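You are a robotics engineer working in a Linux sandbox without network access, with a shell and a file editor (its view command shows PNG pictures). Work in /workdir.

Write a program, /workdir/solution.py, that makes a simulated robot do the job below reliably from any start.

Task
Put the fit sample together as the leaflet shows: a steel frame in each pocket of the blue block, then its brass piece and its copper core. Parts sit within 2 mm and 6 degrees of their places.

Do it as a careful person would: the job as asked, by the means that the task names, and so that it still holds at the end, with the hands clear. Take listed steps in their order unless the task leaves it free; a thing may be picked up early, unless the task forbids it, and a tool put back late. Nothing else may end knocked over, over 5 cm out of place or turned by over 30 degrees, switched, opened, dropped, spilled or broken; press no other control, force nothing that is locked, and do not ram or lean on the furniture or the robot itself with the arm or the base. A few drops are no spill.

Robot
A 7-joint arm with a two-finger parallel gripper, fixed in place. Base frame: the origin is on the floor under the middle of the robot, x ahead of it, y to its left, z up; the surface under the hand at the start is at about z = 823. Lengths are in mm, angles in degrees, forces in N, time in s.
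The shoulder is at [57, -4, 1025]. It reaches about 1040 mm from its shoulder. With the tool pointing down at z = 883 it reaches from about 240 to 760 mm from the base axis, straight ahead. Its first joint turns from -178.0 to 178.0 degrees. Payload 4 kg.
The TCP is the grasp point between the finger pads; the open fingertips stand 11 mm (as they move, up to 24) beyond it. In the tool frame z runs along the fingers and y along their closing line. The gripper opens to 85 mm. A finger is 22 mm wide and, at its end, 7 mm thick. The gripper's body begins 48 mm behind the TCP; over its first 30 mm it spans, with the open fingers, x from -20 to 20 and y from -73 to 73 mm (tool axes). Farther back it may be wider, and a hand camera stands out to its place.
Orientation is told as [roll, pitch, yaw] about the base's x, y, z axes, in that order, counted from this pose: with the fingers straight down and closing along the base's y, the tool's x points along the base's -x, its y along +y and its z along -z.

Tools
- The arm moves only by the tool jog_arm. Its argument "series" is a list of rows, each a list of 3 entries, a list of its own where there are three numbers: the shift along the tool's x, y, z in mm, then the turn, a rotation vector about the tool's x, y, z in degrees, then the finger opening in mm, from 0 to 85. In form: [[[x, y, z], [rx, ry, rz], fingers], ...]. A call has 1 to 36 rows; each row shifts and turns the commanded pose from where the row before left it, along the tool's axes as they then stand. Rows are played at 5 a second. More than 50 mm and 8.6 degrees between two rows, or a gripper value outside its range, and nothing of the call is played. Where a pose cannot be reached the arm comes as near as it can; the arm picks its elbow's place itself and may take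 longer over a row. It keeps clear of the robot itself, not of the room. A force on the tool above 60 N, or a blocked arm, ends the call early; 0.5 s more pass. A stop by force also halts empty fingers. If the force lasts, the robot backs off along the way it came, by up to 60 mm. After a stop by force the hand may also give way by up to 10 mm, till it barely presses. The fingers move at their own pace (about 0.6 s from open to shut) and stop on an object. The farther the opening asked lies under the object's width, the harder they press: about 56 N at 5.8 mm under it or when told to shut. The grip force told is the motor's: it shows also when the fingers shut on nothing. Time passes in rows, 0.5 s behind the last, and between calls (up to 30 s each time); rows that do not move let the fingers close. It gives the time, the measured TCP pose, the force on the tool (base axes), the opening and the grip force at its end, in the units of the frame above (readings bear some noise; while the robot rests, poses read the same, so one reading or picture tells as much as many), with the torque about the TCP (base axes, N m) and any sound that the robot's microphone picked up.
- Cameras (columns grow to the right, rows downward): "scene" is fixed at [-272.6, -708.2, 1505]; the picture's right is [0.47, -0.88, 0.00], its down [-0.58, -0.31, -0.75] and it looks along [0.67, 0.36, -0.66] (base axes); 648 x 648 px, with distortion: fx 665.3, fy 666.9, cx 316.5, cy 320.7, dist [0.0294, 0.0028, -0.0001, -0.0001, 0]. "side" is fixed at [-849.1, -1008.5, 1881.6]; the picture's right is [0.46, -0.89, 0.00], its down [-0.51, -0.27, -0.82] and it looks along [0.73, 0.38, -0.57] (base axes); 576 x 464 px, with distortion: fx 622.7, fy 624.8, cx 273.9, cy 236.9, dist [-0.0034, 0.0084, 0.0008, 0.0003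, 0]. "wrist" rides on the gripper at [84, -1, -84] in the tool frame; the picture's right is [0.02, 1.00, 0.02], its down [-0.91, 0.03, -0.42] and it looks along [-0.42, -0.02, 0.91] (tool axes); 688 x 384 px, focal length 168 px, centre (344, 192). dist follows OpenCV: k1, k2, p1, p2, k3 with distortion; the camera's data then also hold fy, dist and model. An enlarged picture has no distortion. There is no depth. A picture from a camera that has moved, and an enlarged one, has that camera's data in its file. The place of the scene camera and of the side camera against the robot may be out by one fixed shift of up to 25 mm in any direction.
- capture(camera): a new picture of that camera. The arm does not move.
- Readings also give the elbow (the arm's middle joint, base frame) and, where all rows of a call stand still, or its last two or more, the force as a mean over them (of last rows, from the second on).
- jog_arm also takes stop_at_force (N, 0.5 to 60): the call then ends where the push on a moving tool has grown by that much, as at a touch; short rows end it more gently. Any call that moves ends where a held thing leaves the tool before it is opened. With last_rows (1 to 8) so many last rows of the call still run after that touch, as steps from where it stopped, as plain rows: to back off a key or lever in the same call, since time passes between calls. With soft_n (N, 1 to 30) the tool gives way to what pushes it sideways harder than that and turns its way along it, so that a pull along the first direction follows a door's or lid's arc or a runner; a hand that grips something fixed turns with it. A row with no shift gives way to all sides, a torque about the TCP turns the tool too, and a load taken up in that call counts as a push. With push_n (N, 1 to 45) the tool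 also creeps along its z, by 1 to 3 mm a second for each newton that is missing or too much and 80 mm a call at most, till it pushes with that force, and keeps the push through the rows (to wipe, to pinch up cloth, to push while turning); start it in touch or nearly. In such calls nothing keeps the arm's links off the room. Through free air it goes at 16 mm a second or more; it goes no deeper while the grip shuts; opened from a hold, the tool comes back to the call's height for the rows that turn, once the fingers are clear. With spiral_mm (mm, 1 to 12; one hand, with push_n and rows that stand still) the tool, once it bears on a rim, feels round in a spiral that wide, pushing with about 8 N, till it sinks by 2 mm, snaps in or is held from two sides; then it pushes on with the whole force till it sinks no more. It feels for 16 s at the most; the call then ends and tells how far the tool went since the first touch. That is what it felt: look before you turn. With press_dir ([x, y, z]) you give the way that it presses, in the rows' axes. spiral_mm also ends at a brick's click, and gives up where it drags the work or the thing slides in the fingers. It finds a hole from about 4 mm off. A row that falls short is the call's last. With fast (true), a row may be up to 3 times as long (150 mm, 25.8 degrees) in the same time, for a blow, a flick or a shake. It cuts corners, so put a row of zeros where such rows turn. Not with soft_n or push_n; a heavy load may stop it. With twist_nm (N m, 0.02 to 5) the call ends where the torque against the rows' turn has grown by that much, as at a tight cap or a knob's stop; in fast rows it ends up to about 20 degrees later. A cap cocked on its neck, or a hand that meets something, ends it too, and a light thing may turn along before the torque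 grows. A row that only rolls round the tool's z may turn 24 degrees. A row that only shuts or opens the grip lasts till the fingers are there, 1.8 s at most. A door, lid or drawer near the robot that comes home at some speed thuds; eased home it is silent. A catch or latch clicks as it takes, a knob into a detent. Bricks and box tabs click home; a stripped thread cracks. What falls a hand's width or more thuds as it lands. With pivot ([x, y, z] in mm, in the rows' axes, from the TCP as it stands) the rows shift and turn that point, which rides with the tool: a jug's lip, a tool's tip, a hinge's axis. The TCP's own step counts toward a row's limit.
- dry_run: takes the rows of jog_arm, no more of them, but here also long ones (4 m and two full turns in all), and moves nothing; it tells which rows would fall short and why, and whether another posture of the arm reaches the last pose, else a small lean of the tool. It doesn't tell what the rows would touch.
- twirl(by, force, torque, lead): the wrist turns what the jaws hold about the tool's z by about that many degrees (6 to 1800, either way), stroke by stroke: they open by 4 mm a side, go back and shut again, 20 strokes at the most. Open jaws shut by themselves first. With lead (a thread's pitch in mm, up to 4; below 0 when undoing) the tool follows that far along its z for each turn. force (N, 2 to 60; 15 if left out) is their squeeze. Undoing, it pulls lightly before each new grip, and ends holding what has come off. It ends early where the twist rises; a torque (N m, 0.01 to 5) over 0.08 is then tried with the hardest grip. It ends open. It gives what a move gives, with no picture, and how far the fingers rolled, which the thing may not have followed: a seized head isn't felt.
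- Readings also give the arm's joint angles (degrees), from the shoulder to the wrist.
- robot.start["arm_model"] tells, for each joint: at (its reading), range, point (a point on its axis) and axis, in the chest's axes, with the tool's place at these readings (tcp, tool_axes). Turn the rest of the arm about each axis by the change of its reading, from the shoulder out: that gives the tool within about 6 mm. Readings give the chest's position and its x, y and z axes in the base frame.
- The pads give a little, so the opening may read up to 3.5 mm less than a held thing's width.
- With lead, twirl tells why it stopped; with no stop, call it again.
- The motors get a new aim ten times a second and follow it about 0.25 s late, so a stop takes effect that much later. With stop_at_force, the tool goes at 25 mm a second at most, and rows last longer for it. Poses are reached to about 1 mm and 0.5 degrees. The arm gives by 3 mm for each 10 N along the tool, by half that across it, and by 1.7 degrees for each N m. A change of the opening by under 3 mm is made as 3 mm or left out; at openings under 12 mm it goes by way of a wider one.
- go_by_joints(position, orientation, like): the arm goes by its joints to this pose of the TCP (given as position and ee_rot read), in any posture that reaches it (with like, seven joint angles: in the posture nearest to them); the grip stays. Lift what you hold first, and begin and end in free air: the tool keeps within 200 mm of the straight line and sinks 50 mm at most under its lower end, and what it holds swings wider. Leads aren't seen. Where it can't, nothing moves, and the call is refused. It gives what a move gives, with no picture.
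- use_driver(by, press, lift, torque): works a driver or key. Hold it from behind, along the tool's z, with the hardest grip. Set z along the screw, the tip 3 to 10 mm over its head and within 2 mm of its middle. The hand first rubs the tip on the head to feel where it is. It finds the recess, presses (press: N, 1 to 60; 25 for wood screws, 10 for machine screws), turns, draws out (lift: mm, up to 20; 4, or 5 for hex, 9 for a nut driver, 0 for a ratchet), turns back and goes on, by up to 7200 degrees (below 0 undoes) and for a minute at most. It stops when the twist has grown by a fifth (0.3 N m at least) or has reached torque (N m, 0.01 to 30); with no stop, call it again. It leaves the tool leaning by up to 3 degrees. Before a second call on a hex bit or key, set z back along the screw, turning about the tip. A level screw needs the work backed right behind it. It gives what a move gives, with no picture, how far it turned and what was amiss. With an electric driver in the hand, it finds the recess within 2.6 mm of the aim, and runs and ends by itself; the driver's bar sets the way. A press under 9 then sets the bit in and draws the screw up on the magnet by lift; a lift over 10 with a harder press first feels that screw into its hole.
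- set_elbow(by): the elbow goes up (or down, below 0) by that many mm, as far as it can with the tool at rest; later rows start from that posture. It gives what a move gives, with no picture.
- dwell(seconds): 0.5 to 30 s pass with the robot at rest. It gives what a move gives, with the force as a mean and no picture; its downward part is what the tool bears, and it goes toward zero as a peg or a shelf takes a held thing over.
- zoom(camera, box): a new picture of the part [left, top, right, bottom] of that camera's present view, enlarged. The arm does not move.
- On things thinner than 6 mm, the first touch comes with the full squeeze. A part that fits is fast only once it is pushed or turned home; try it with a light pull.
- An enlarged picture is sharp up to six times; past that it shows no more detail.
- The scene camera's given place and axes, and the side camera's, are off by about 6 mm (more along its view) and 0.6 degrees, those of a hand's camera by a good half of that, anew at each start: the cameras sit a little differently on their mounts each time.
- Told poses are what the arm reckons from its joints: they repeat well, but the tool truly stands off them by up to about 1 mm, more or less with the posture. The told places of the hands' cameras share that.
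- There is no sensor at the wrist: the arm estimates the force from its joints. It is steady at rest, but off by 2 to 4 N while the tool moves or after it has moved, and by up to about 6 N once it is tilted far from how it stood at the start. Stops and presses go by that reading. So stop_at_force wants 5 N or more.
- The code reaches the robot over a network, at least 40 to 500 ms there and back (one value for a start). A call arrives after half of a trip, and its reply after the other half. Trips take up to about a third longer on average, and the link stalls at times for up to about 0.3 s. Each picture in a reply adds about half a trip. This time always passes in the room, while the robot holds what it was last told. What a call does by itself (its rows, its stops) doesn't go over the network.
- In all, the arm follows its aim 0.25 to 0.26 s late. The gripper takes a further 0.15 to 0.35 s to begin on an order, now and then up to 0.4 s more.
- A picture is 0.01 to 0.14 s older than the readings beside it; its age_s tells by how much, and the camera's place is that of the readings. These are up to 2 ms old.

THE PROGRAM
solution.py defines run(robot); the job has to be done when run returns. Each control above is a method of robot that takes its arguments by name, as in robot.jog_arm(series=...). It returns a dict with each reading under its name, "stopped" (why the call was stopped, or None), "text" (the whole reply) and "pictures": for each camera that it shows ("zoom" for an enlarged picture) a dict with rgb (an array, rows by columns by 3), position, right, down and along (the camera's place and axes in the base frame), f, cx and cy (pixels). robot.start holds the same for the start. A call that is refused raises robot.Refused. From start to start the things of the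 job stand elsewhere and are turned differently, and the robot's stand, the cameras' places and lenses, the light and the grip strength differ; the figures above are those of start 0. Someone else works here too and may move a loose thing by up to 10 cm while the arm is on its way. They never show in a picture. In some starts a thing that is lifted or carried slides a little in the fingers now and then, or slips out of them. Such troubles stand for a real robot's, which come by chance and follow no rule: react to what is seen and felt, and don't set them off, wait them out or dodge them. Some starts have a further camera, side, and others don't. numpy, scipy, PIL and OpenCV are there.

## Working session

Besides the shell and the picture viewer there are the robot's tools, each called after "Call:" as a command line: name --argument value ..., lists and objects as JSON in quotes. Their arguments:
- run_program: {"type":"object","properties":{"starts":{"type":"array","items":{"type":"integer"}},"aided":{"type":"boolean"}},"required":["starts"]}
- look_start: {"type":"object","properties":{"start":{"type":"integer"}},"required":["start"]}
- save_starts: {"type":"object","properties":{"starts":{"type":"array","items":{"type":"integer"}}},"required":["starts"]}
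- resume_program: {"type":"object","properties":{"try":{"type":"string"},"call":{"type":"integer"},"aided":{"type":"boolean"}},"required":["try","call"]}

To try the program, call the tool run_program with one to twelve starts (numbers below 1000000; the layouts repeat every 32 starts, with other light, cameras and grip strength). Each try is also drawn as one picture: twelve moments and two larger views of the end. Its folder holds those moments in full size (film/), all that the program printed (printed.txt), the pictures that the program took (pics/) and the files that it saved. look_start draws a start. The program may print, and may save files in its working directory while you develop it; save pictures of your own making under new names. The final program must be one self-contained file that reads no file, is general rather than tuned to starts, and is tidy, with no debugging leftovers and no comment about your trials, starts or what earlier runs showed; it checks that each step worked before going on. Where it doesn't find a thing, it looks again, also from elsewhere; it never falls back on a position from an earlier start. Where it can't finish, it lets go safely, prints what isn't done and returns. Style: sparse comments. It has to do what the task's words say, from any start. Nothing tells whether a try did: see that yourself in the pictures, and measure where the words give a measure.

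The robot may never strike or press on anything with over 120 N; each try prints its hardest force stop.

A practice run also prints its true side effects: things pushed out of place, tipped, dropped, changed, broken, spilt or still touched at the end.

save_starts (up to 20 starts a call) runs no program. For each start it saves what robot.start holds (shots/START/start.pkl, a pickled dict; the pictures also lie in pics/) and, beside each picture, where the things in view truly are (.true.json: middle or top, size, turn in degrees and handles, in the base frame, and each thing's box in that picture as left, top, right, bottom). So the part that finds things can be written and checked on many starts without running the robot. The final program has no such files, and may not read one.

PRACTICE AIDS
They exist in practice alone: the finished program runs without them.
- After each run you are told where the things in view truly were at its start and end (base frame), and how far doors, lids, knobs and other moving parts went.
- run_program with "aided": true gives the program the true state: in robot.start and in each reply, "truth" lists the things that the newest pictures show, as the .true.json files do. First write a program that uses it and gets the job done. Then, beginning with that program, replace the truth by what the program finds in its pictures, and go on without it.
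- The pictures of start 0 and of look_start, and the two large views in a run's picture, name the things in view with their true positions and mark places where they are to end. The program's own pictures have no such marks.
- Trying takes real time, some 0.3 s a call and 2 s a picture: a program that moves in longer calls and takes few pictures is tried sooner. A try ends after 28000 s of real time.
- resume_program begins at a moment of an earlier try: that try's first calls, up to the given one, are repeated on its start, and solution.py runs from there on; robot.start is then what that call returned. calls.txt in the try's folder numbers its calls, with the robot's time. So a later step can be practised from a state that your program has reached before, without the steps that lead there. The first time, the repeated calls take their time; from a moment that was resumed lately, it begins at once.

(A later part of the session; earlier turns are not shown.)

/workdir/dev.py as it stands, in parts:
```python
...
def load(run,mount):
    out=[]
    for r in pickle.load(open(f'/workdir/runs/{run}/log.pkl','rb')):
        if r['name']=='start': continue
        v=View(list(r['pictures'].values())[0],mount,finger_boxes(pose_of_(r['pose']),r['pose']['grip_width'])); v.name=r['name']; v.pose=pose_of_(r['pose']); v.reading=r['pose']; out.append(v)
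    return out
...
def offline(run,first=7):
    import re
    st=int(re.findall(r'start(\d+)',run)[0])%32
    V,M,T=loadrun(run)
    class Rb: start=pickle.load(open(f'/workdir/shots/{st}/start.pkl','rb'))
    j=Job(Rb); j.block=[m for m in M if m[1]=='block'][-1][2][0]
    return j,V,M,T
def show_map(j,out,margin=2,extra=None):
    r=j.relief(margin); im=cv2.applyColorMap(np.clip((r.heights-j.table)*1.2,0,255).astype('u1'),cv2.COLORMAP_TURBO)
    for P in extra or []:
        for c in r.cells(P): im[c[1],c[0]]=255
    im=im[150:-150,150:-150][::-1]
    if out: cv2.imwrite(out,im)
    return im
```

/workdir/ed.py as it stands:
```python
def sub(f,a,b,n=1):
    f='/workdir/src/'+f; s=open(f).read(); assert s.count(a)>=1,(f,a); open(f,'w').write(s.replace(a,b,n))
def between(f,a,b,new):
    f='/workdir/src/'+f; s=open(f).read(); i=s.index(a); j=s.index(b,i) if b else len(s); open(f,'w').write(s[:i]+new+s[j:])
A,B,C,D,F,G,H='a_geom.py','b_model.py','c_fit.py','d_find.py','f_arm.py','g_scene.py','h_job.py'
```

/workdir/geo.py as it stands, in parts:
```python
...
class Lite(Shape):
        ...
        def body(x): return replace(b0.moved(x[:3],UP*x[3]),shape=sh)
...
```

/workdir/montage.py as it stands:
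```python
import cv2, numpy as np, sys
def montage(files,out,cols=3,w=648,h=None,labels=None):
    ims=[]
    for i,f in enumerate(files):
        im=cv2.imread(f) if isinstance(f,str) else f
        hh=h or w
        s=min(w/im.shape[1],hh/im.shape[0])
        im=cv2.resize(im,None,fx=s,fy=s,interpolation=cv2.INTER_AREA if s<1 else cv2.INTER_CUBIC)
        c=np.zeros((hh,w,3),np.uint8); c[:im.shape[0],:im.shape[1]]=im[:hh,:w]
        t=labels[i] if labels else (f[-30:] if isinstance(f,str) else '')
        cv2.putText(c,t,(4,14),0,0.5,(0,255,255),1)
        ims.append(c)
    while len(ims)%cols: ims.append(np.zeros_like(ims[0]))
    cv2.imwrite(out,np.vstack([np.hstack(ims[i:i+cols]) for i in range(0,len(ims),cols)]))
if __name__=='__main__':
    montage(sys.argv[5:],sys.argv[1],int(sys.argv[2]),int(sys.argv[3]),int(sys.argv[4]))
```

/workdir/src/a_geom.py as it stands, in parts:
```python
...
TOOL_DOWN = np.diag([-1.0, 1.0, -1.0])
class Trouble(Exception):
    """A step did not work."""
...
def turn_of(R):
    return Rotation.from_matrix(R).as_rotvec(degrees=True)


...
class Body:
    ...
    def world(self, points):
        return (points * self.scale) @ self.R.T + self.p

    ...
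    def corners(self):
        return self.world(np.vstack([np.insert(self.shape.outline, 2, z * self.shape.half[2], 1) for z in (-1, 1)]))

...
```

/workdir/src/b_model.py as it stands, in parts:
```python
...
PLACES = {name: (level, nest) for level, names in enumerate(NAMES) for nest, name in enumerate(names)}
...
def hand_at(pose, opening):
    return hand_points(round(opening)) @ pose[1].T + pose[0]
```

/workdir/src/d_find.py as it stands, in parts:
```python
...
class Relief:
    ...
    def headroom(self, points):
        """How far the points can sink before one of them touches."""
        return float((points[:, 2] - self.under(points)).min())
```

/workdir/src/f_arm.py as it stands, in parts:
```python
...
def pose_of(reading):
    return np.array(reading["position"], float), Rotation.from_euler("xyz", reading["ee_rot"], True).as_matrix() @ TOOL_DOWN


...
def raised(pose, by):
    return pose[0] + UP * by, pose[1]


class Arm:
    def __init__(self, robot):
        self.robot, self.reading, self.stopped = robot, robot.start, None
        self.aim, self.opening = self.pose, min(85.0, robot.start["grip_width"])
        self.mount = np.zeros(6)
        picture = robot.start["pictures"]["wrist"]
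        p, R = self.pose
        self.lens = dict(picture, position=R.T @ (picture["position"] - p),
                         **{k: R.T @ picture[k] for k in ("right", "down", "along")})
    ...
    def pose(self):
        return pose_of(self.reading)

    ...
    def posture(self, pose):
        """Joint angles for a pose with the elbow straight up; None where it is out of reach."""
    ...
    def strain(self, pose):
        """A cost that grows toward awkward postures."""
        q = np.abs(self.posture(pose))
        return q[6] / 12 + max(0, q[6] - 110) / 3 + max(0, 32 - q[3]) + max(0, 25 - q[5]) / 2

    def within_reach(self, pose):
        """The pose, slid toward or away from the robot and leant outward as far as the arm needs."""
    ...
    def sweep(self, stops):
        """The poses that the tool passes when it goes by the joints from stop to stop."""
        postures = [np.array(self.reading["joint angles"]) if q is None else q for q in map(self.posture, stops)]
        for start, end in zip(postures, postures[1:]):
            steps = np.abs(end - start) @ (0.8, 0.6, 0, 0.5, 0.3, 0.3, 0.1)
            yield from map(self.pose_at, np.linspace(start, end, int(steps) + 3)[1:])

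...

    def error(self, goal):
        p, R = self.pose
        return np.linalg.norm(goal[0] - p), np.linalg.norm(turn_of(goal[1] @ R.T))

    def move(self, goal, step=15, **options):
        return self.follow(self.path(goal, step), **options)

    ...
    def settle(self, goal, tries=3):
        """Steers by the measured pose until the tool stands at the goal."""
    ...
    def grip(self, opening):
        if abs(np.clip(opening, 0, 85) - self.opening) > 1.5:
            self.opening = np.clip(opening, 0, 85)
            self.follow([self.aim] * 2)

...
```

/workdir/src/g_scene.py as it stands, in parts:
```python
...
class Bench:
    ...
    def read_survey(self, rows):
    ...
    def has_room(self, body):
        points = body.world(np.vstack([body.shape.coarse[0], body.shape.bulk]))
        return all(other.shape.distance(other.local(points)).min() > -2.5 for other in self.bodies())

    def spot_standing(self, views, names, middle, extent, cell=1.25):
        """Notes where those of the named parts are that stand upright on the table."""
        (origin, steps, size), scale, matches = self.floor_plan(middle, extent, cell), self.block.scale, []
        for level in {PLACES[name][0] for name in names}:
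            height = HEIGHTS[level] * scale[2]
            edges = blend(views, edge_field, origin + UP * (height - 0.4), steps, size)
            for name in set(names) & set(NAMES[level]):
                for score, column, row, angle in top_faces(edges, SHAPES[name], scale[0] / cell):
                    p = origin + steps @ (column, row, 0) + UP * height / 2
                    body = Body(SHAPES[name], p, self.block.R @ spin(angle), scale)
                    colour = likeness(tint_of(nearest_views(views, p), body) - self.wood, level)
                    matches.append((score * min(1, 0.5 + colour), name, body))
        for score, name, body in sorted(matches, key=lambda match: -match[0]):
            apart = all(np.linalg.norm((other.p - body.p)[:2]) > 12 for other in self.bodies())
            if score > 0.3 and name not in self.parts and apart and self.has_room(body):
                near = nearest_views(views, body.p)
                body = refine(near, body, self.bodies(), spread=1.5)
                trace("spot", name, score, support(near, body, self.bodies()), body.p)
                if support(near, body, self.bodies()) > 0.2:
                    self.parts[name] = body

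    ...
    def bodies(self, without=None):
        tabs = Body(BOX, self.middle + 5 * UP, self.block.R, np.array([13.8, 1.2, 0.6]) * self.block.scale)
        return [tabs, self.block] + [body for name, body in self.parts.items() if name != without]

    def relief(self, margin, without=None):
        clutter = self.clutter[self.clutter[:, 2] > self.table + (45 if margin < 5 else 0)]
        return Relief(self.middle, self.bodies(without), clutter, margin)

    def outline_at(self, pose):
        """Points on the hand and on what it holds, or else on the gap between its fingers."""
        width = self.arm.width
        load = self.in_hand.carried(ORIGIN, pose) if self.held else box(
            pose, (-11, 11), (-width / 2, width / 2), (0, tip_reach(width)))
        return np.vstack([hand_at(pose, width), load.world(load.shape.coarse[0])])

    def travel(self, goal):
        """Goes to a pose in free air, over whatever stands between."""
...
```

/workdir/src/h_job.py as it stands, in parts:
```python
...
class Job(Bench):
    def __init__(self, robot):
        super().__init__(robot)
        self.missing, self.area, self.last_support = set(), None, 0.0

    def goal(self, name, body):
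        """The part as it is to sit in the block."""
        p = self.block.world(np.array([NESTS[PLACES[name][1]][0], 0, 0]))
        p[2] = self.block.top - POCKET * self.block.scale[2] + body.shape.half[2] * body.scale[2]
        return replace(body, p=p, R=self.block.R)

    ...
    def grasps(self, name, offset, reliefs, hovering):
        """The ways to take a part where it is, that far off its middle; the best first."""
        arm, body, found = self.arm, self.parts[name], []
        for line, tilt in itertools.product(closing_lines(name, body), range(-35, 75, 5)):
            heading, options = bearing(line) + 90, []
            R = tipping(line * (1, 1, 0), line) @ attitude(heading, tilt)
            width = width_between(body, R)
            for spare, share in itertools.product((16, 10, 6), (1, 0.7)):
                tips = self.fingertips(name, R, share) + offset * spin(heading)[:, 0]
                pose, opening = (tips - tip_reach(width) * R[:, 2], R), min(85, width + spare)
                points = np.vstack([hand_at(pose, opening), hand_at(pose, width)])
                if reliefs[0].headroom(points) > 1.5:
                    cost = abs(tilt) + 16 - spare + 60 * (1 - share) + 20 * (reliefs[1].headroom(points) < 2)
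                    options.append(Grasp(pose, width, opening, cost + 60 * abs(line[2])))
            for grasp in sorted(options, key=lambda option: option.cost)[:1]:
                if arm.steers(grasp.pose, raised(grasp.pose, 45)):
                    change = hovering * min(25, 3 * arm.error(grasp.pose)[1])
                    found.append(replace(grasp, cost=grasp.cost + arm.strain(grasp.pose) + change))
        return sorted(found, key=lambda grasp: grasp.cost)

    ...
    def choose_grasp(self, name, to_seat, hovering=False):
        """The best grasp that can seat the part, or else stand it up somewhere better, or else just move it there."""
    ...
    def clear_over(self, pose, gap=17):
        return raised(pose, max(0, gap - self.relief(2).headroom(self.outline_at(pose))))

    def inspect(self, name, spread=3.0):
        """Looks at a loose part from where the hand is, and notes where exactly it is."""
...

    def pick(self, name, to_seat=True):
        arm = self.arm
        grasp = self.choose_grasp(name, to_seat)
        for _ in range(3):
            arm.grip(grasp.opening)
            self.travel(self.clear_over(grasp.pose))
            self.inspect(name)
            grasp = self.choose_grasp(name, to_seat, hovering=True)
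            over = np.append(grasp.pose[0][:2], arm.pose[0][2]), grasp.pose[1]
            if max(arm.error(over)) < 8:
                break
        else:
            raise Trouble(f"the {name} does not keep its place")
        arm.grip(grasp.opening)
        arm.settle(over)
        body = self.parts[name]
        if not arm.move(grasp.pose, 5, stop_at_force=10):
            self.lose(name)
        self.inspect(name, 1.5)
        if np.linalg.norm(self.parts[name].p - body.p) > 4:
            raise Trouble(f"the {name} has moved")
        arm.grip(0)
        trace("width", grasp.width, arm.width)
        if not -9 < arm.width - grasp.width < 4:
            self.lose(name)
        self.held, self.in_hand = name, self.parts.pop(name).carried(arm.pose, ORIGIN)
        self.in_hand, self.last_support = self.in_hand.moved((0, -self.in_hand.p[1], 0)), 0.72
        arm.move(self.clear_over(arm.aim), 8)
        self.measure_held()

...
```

View /workdir/runs/020_start52/film.png

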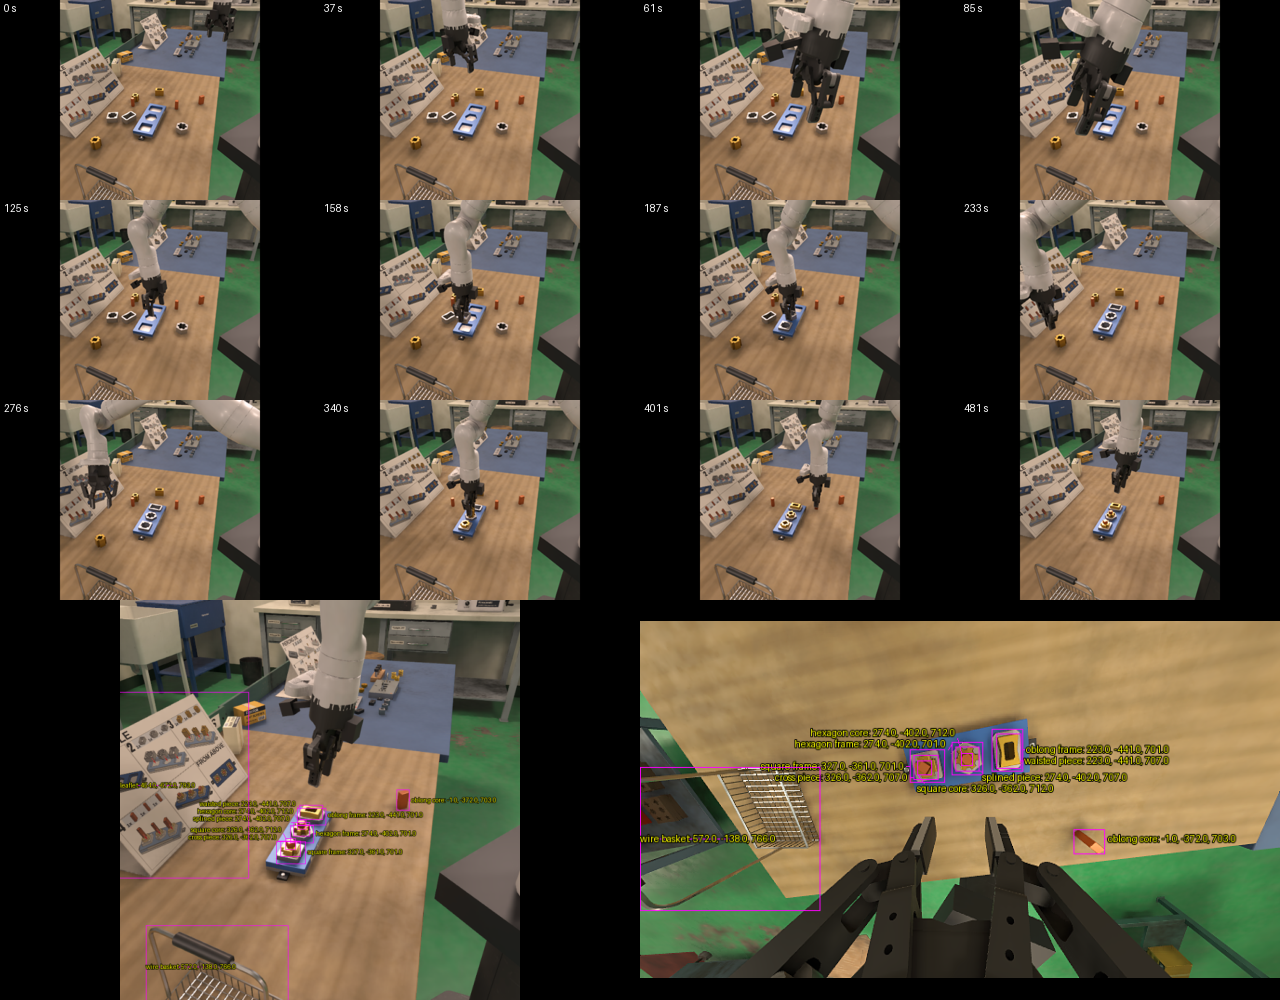

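```bash
cd /workdir && cat > t16.py <<'E'
from dev import *
j,V,M,T=offline('020_start52')
L=pickle.load(open('runs/020_start52/log.pkl','rb'))
print([(i,tag) for i,tag,_ in M if tag=='block'])
k=[i for i,tag,_ in M if tag=='block'][0]+1
j.arm.mount[:]=V[0].mount
j.read_survey([V[k:k+8],V[k+8:k+16],V[k+16:k+25]])
j.arm.reading=V[-1].reading
print(j.arm.shoulder,j.arm.reading['chest position'])
for n in PLACES:
    if n!='oblong core': j.parts[n]=j.goal(n,j.parts[n]); j.seated.add(n)
j.area = cv2.convexHull(np.float32(np.vstack([body.corners()[:, :2] for body in j.bodies()])))
g=j.choose_grasp('oblong core',True); goal=j.clear_over(g.pose); print(g.pose[0],goal[0],j.arm.posture(goal))
arm, bare, wide = j.arm, j.relief(0), j.relief(4)
def ladder(pose, z):
    rungs = np.linspace(0, z - pose[0][2], max(0, int(np.ceil((z - pose[0][2]) / 70))) + 1)[1:]
    return [pose] + [arm.within_reach(raised(pose, rise)) for rise in rungs]
for z in min(arm.pose[0][2], goal[0][2]) + np.arange(0, 400, 20):
    up, down = ladder(arm.pose, z), ladder(goal, z)
    f=lambda s,r:min([r.headroom(j.outline_at(p)) for p in arm.sweep(s)] or [99])
    print(round(z),f([up[-1],down[-1]],wide),f(up,bare),f(down,bare),arm.posture(down[-1]))
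c=j.clutter; print(c[np.linalg.norm((c-goal[0])[:,:2],axis=1)<180])
show_map(j,'my/m.png',4,[j.outline_at(goal)])
E
python t16.py; tail -20 runs/020_start52/trace.txt | cut -c1-220
```

```text
[(6, 'block'), (37, 'block')]
[  60.1    0.  1024.7] [-0.1, -0.1, 1024.9]
[  -0.67 -371.99  729.77] [  -0.67 -371.99  767.09] [-99.28  36.29   0.   119.71   0.    24.    -2.84]
767 17.0 99 99 [-99.28  36.29   0.   119.71   0.    24.    -2.84]
787 29.99909106919347 99 20.939514841413484 [-99.28  33.83   0.   118.16  -0.    28.01  -2.84]
807 47.69592749264507 39.0555168469441 21.890578484991465 [-99.28  31.16   0.   117.36  -0.    31.49  -2.84]
827 67.73296609433419 40.95775515035848 22.290789779157194 [-99.28  28.6    0.   116.37   0.    35.03  -2.84]
847 87.76440176407061 42.92377988241674 21.890578484991465 [-99.28  26.18   0.   115.19  -0.    38.62  -2.84]
867 107.78141196975446 41.32252408859358 21.870326784413237 [-99.28  23.9    0.   113.84   0.    42.25  -2.84]
887 127.79720714313123 42.389471939340524 22.290789779157194 [-99.28  21.78   0.   112.32  -0.    45.9   -2.84]
907 147.81169563147637 41.918279171736344 22.19734078247643 [-99.28  19.81   0.   110.63  -0.    49.56  -2.84]
927 167.82484510425263 42.61246806244549 22.18856080424314 [-99.28  18.     0.   108.77  -0.    53.23  -2.84]
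947 187.8366759884933 41.86469446651927 22.290789779157194 [-99.28  16.37   0.   106.75  -0.    56.88  -2.84]
967 207.84725351292138 42.002099072720625 22.371866061508285 [-99.28  14.9    0.   104.58  -0.    60.53  -2.84]
987 227.85667964734478 42.1080521933244 22.34729182449371 [-99.28  13.6    0.   102.24  -0.    64.16  -2.84]
1007 247.86508601506512 42.27005439847608 22.290789779157194 [-99.28  12.47   0.    99.76  -0.    67.78  -2.84]
1027 267.87262865793036 42.04400006820288 22.24138813920331 [-99.28  11.51   0.    97.11  -0.    71.38  -2.84]
1047 287.8794854321792 43.00584159022969 22.19734078247643 [-99.28  10.71   0.    94.31  -0.    74.98  -2.84]
1067 307.8858568970402 42.72584369584456 22.290789779157194 [-99.28  10.09   0.    91.34  -0.    78.57  -2.84]
1087 327.88891488293166 42.06913779397928 22.162982550651122 [-99.28   9.63   0.    88.21   0.    82.16  -2.84]
1107 347.89492085400866 42.838802930785164 22.476068105125705 [-99.28   9.35   0.    84.9   -0.    85.76  -2.84]
1127 367.90126787544045 42.40076493251024 22.290789779157194 [-99.28   9.23   0.    81.39   0.    89.38  -2.84]
1147 387.9083901116155 42.08589508 22.11066312035382 [-99.28   9.29   0.    77.67   0.    93.04  -2.84]
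[]
jog 1 {}
move [ 277.  -402.9  796.2] [0. 0. 0.] 0.10 t475.2 F[-0.1, -0.2, -0.2] T[-0.21, -0.07, -0.07] w40.7 g0.0 q[-61, 39, 2, 103, -3, 39, -18]  {'mean force': [-0.11, -0.2, -0.25]}
===== oblong core
grasp 38 20.59 3.83 24.85 40.85 [0. 0. 0.] [-99.26  41.76   0.   120.36  -0.    17.88  -3.22]
TROUBLE Trouble('there is no free way for the hand')
jog 1 {}
move [ 277.  -402.9  796.2] [0. 0. 0.] 0.00 t476.4 F[-0.2, -0.1, -0.3] T[-0.22, -0.07, -0.06] w40.7 g0.1 q[-61, 39, 2, 103, -3, 39, -18]  
===== oblong core
grasp 38 20.59 3.83 24.85 40.85 [0. 0. 0.] [-99.26  41.76   0.   120.36  -0.    17.88  -3.22]
TROUBLE Trouble('there is no free way for the hand')
jog 1 {}
move [ 277.  -402.9  796.2] [0. 0. 0.] 0.10 t477.6 F[-0.1, -0.2, -0.2] T[-0.21, -0.07, -0.06] w40.7 g0.0 q[-61, 39, 2, 103, -3, 39, -18]  {'mean force': [-0.13, -0.17, -0.25]}
===== oblong core
grasp 38 20.59 3.83 24.85 40.85 [0. 0. 0.] [-99.26  41.76   0.   120.36  -0.    17.88  -3.22]
TROUBLE Trouble('there is no free way for the hand')
jog 1 {}
move [ 277.  -402.9  796.2] [0. 0. 0.] 0.10 t478.7 F[-0.1, -0.2, -0.2] T[-0.21, -0.06, -0.06] w40.7 g0.0 q[-61, 39, 2, 103, -3, 39, -18]  
jog 1 {}
move [ 277.  -402.9  796.2] [0. 0. 0.] 0.10 t479.5 F[-0.1, -0.3, -0.2] T[-0.2, -0.05, -0.06] w40.7 g0.1 q[-61, 39, 2, 103, -3, 39, -18]  
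move [ 256.1  -356.79  875.55] [0.2  0.39 0.35] 0.14 t481.2 F[0.6, -2.6, 0.3] T[0.26, 0.06, -0.04] w40.7 g0.1 q[-60, 21, 1, 119, 0, 31, -1]  
```

```bash
cd /workdir && python - <<'E'
s=open('t16.py').read()
s=s.replace("j.arm.mount[:]=V[0].mount\n","m2=V[0].mount.copy(); V[0].mount[:]=L[k+1]['mount']; b2=j.block; j.block=[m for m in M if m[1]=='block'][0][2][0]\n").replace("j.arm.reading=V[-1].reading","j.block=b2; j.arm.reading=dict(V[-1].reading,grip_width=40.7,position=[277,-402.9,796.2])").replace("<180","<220")
open('t16.py','w').write(s)
E
python t16.py
```

```text
[(6, 'block'), (37, 'block')]
[  60.1    0.  1024.7] [-0.1, -0.1, 1024.9]
[  -0.72 -372.    730.1 ] [  -0.72 -372.    730.1 ] [-99.28  41.72   0.   120.32  -0.    17.95  -3.19]
730 -18.96675773261552 99 99 [-99.28  41.72   0.   120.32  -0.    17.95  -3.19]
750 1.0332422673843666 99 -7.044661173747841 [-99.28  39.04   0.   119.13   0.    21.83  -3.19]
770 21.033242267384367 99 0.8418764604275566 [-99.28  36.19   0.   118.68  -0.    25.13  -3.19]
790 37.09922941820275 99 2.514075649633014 [-99.28  33.42   0.   118.05  -0.    28.53  -3.19]
810 51.933249859430475 45.003166957171175 0.8418764604275566 [-99.28  30.77   0.   117.22  -0.    32.02  -3.19]
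830 71.99248785895179 49.26052681990859 -2.5415919654416257 [-99.28  28.23   0.   116.2   -0.    35.57  -3.19]
850 92.01117475576893 49.84864929764694 2.514075649633014 [-99.28  25.83   0.   115.     0.    39.17  -3.19]
870 112.02873815926625 48.51174500585637 -1.834223693003878 [-99.28  23.58   0.   113.62  -0.    42.8   -3.19]
890 132.0438047095422 49.64123833422104 2.080357402193954 [-99.28  21.47   0.   112.07  -0.    46.45  -3.19]
910 152.05843192468456 50.50406196258109 2.514075649633014 [-99.28  19.53   0.   110.35   0.    50.12  -3.19]
930 172.07169872662837 49.98300048948022 2.8637328719453308 [-99.28  17.75   0.   108.47  -0.    53.78  -3.19]
950 192.08363246900365 49.29008245572311 2.732417731583496 [-99.28  16.14   0.   106.43  -0.    57.43  -3.19]
970 212.09430512947176 50.72225547242488 2.514075649633014 [-99.28  14.69   0.   104.23  -0.    61.08  -3.19]
990 232.10382526341346 50.734918672000276 2.3254789463339876 [-99.28  13.42   0.   101.88  -0.    64.71  -3.19]
1010 252.11233109677437 49.75805795114809 -1.834223693003878 [-99.28  12.31   0.    99.36  -0.    68.32  -3.19]
1030 272.1199856414704 49.55107758771442 2.514075649633014 [-99.28  11.38   0.    96.7   -0.    71.92  -3.19]
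1050 292.1269746449441 50.51268763623739 -1.8411214819320776 [-99.28  10.61   0.    93.87   0.    75.52  -3.19]
1070 312.1335083232923 50.248274516292554 -2.315117812173412 [-99.28  10.01   0.    90.88  -0.    79.11  -3.19]
1090 332.13982832179704 49.60987370506291 2.514075649633014 [-99.28   9.58   0.    87.72  -0.    82.7   -3.19]
1110 352.1462224890015 50.37926403026654 -2.0168953077641163 [-99.28   9.32   0.    84.38  -0.    86.3   -3.19]
[]
```

View /workdir/my/m.png

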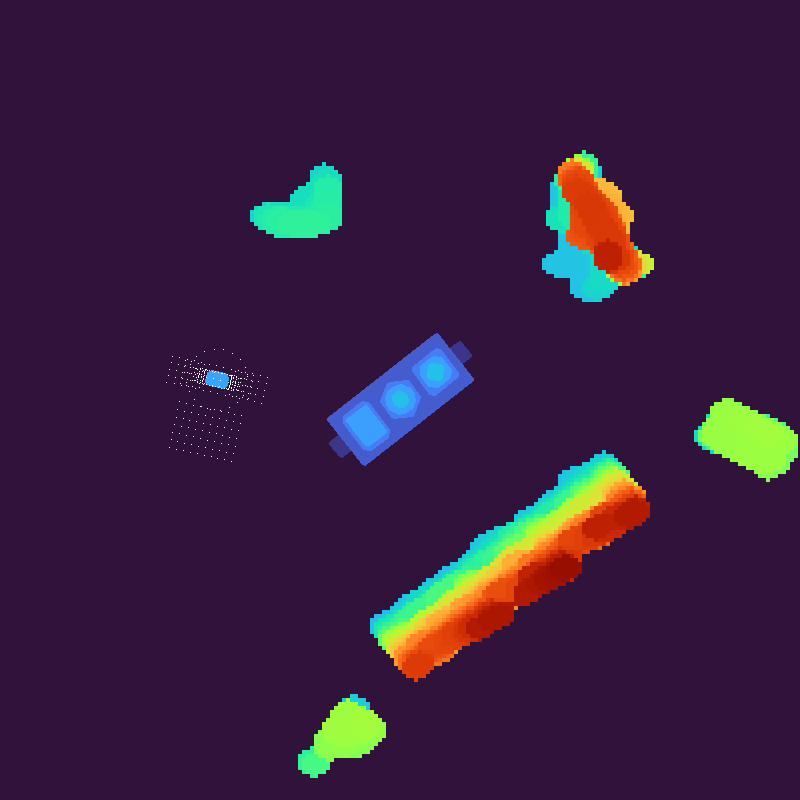

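```bash
cd /workdir && cat > e.py <<'E'
from ed import *
sub(G,'''        return np.vstack([hand_at(pose, width), load.world(load.shape.coarse[0])])
''','''        rings = [load.world(load.shape.coarse[0] * (share, share, 1)) for share in (1, 0.6, 0.2)]
        return np.vstack([hand_at(pose, width), *rings])
''')
sub(H,'''        self.missing, self.area, self.last_support = set(), None, 0.0
''','''        self.missing, self.failed_grasps, self.area, self.last_support = set(), [], None, 0.0
''')
sub(H,'''                    found.append(replace(grasp, cost=grasp.cost + arm.strain(grasp.pose) + change))
''','''                    failures = sum(max(apart(grasp.pose, failed.pose)) < 25 for failed in self.failed_grasps)
                    found.append(replace(grasp, cost=grasp.cost + arm.strain(grasp.pose) + change + 25 * failures))
''')
sub(F,'''    def error(self, goal):
        p, R = self.pose
        return np.linalg.norm(goal[0] - p), np.linalg.norm(turn_of(goal[1] @ R.T))
''','''    def error(self, goal):
        return apart(self.pose, goal)
''')
sub(F,'''class Arm:''','''def apart(one, other):
    """The distance and the angle between two poses."""
    return np.linalg.norm(other[0] - one[0]), np.linalg.norm(turn_of(other[1] @ one[1].T))


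class Arm:''')
sub(F,'''    return np.array(reading["position"], float), Rotation.from_euler("xyz", reading["ee_rot"], True).as_matrix() @ TOOL_DOWN
''','''    R = Rotation.from_euler("xyz", reading["ee_rot"], True).as_matrix()
    return np.array(reading["position"], float), R @ TOOL_DOWN
''')
sub(G,'''            apart = all(np.linalg.norm((other.p - body.p)[:2]) > 12 for other in self.bodies())
            if score > 0.3 and name not in self.parts and apart and self.has_room(body):''','''            alone = all(np.linalg.norm((other.p - body.p)[:2]) > 12 for other in self.bodies())
            if score > 0.3 and name not in self.parts and alone and self.has_room(body):''')
between(H,'''    def pick(self''','''        body = self.parts[name]
        if not arm.move(grasp.pose''','''    def pick(self, name, to_seat=True):
        grasp = self.choose_grasp(name, to_seat)
        try:
            grasp = self.hover(name, grasp, to_seat)
            self.take(name, grasp)
        except Trouble:
            self.failed_grasps.append(grasp)
            raise

    def hover(self, name, grasp, to_seat):
        """Brings the open hand over a part, and gives the grasp as corrected by a look from there."""
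        arm = self.arm
        for _ in range(3):
            arm.grip(grasp.opening)
            self.travel(self.clear_over(grasp.pose))
            self.inspect(name)
            grasp = self.choose_grasp(name, to_seat, hovering=True)
            over = np.append(grasp.pose[0][:2], arm.pose[0][2]), grasp.pose[1]
            if max(arm.error(over)) < 8:
                arm.grip(grasp.opening)
                arm.settle(over)
                return grasp
        raise Trouble(f"the {name} does not keep its place")

    def take(self, name, grasp):
''')
sub(H,'''        body = self.parts[name]
        if not arm.move(grasp.pose''','''        arm, body = self.arm, self.parts[name]
        if not arm.move(grasp.pose''')
E
python e.py && python build.py dev && python t16.py | head -8; sed -n '395,436p' runs/020_start33/trace.txt | cut -c1-230
```

```text
unused []
1523 lines
[(6, 'block'), (37, 'block')]
[  60.1    0.  1024.7] [-0.1, -0.1, 1024.9]
[  -0.72 -372.    730.1 ] [  -0.72 -372.    766.06] [-99.28  36.43   0.   119.73  -0.    23.83  -3.19]
766 17.0 99 99 [-99.28  36.43   0.   119.73  -0.    23.83  -3.19]
786 36.487263300102086 99 20.939704923625413 [-99.28  33.97   0.   118.19  -0.    27.84  -3.19]
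806 47.83560558714805 41.215251354676525 21.891149919167674 [-99.28  31.29   0.   117.4   -0.    31.31  -3.19]
826 67.85538010979155 42.85949017295911 22.291743102362716 [-99.28  28.73   0.   116.42  -0.    34.85  -3.19]
846 87.87429601144436 44.05939952796598 21.891149919167674 [-99.28  26.31   0.   115.26  -0.    38.44  -3.19]
move [ 344.88 -407.63  789.37] [-0.48  0.13 -0.47] 0.48 t365.7 F[-0.8, -0.9, -3.8] T[0.14, -0.16, -0.12] w39.6 g94.4 q[-54, 43, 1, 95, 0, 42, 13]  
jog 2 {}
move [ 344.88 -407.63  789.37] [ 0.32 -0.47  0.23] 0.41 t366.8 F[0.5, 2.1, -4.0] T[-0.4, -0.02, -0.1] w39.6 g94.4 q[-55, 43, 1, 95, -1, 42, 14]  
picture 79
held [-0.24 -0.53  0.63] [-0.    0.02  0.05] 0.76
line up [-0.73  0.13 -0.52] [-0.43 -0.13  0.31] 0.41
jog 2 {}
move [ 344.77 -408.23  789.91] [-0.37 -0.17 -0.41] 0.33 t368.4 F[-0.7, 0.1, -3.1] T[0.05, -0.12, -0.12] w39.6 g94.5 q[-54, 43, 1, 95, 0, 42, 13]  
jog 2 {}
move [ 344.77 -408.23  789.91] [0.03 0.03 0.59] 0.28 t369.7 F[-0.9, 2.0, -1.7] T[-0.14, -0.16, -0.15] w39.6 g94.3 q[-54, 43, 1, 96, -1, 41, 14]  
jog 6 {'stop_at_force': 12}
move [ 344.77 -408.23  781.91] [0.13 0.33 1.39] 0.31 t371.6 F[-1.2, 1.4, 1.0] T[-0.28, -0.25, -0.1] w39.6 g94.4 q[-54, 43, 1, 96, -1, 40, 14]  
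jog 5 {'stop_at_force': 20}
move [ 344.77 -408.23  769.34] [-0.17  0.33 13.26] 0.41 t373.5 F[-2.1, 3.1, -1.9] T[-0.36, -0.2, -0.21] w39.6 g94.3 q[-55, 43, 1, 96, -1, 40, 14] stopped in row 5: the force on the tool changed by as much as was asked; the command
dwell [ 344.77 -408.23  769.34] [-0.17  0.33 13.66] 0.44 t374.7 F[-0.8, 1.5, -3.2] T[-0.15, -0.1, -0.23] w39.6 g94.7 q[-55, 43, 1, 96, -1, 40, 14]  {'mean force': [-1.05, 1.75, -3.13]}
lowered 12.29
jog 5 {}
move [ 344.6  -407.9   803.19] [ 0.3   0.6  -0.09] 0.14 t376.4 F[-1.7, 0.4, -2.1] T[0.03, -0.28, -0.3] w39.6 g94.3 q[-54, 41, 1, 95, -1, 43, 14]  
move [ 345.5  -408.37  803.04] [0.7  0.57 0.36] 0.18 t377.3 F[-1.2, -0.2, -3.4] T[-0.11, -0.16, -0.3] w39.6 g94.4 q[-54, 42, 1, 95, -1, 44, 13]  
picture 80
held [-0.18  0.71 -0.07] [ 0.03 -0.08  0.02] 0.74
line up [-0.81 -0.01 -0.66] [ -0.9   -0.15 -13.7 ] 0.22
jog 1 {}
move [ 345.3  -407.95  803.4 ] [0.8  0.05 0.  ] 0.22 t378.8 F[-1.2, -0.2, -3.5] T[-0.08, -0.16, -0.32] w39.6 g94.1 q[-54, 42, 1, 95, -1, 44, 13]  
jog 4 {'stop_at_force': 10}
move [ 345.3  -407.95  789.7 ] [-0.1  -0.05  0.1 ] 0.22 t380.2 F[-0.3, 0.6, -3.7] T[-0.06, -0.06, -0.12] w39.6 g94.2 q[-54, 43, 1, 95, -1, 42, 13]  
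picture 81
held [ 0.42 -0.34 -0.27] [-0.01  0.03 -0.04] 0.77
line up [-0.63 -0.04 -0.51] [-0.27  0.04 -0.23] 0.21
jog 6 {'stop_at_force': 12}
move [ 345.3  -407.95  781.7 ] [-0.1  -0.55  1.7 ] 0.25 t382.7 F[-1.2, 1.0, 1.4] T[0.15, -0.15, -0.05] w39.6 g94.5 q[-54, 44, 1, 95, -1, 41, 14]  
dwell [ 345.3  -407.95  781.7 ] [-0.1  -0.55  1.7 ] 0.18 t383.9 F[-1.0, 0.4, 2.1] T[0.14, -0.14, -0.09] w39.6 g94.6 q[-54, 44, 1, 95, -1, 41, 14]  {'mean force': [-1.04, 0.53, 2.0]}
jog 5 {'stop_at_force': 20}
move [ 345.2  -408.5   770.68] [-0.4   0.3  11.82] 0.17 t385.7 F[-1.8, 0.7, -1.9] T[0.2, -0.22, -0.2] w39.6 g93.8 q[-54, 44, 1, 95, -1, 41, 14] stopped in row 5: the force on the tool changed by as much as was asked; the commanded
dwell [ 345.2  -408.5   770.68] [-0.1  -0.2  12.62] 0.17 t386.9 F[1.0, -0.1, -2.7] T[0.17, 0.14, -0.19] w39.6 g94.4 q[-54, 44, 1, 95, -1, 41, 14]  {'mean force': [0.47, 0.01, -2.56]}
lowered 12.65
jog 4 {'push_n': 10, 'spiral_mm': 3, 'press_dir': [-0.0052359638314195805, -0.003490603566237812, 0.9999801999887296]}
move [ 345.1 -408.7  783.3] [ -1.3   0.8 -14.3] 0.55 t391.1 F[1.7, 1.2, -2.8] T[-0.1, 0.28, -0.02] w39.6 g94.7 q[-55, 45, 1, 96, -1, 40, 14] stopped in row 4: it sank and bears again, or is held from two sides; the commanded pose 
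dwell [ 345.1 -408.7  783.3] [ -1.2   0.6 -14.3] 0.55 t392.3 F[1.6, 1.3, -3.0] T[-0.1, 0.25, -0.02] w39.6 g93.7 q[-55, 45, 1, 95, -1, 40, 14]  {'mean force': [1.64, 1.3, -2.79]}
jog 1 {'stop_at_force': 12}
move [ 343.9 -408.1  769. ] [0. 0. 0.] 0.00 t393.2 F[1.8, 1.2, -3.0] T[-0.11, 0.27, -0.04] w39.6 g94.5 q[-55, 45, 1, 95, -1, 40, 14]  {'mean force': [1.66, 1.3, -2.88]}
lowered -1.53
```

```bash
cd /workdir && ls runs/020_start33 runs/020_start33/film; ls runs/020_start33/pics | head -5; cat runs/020_start33/printed.txt
```

```text
runs/020_start33:
calls.txt
film
film.png
log.pkl
marks.pkl
pics
printed.txt
solution.py
trace.txt

runs/020_start33/film:
00_0s.png
01_30s.png
02_65s.png
03_87s.png
04_133s.png
05_171s.png
06_227s.png
07_287s.png
08_355s.png
09_446s.png
10_585s.png
11_723s.png
000_scene.json
000_scene.png
000_side.json
000_side.png
000_wrist.json
All nine parts are seen in their places.
```

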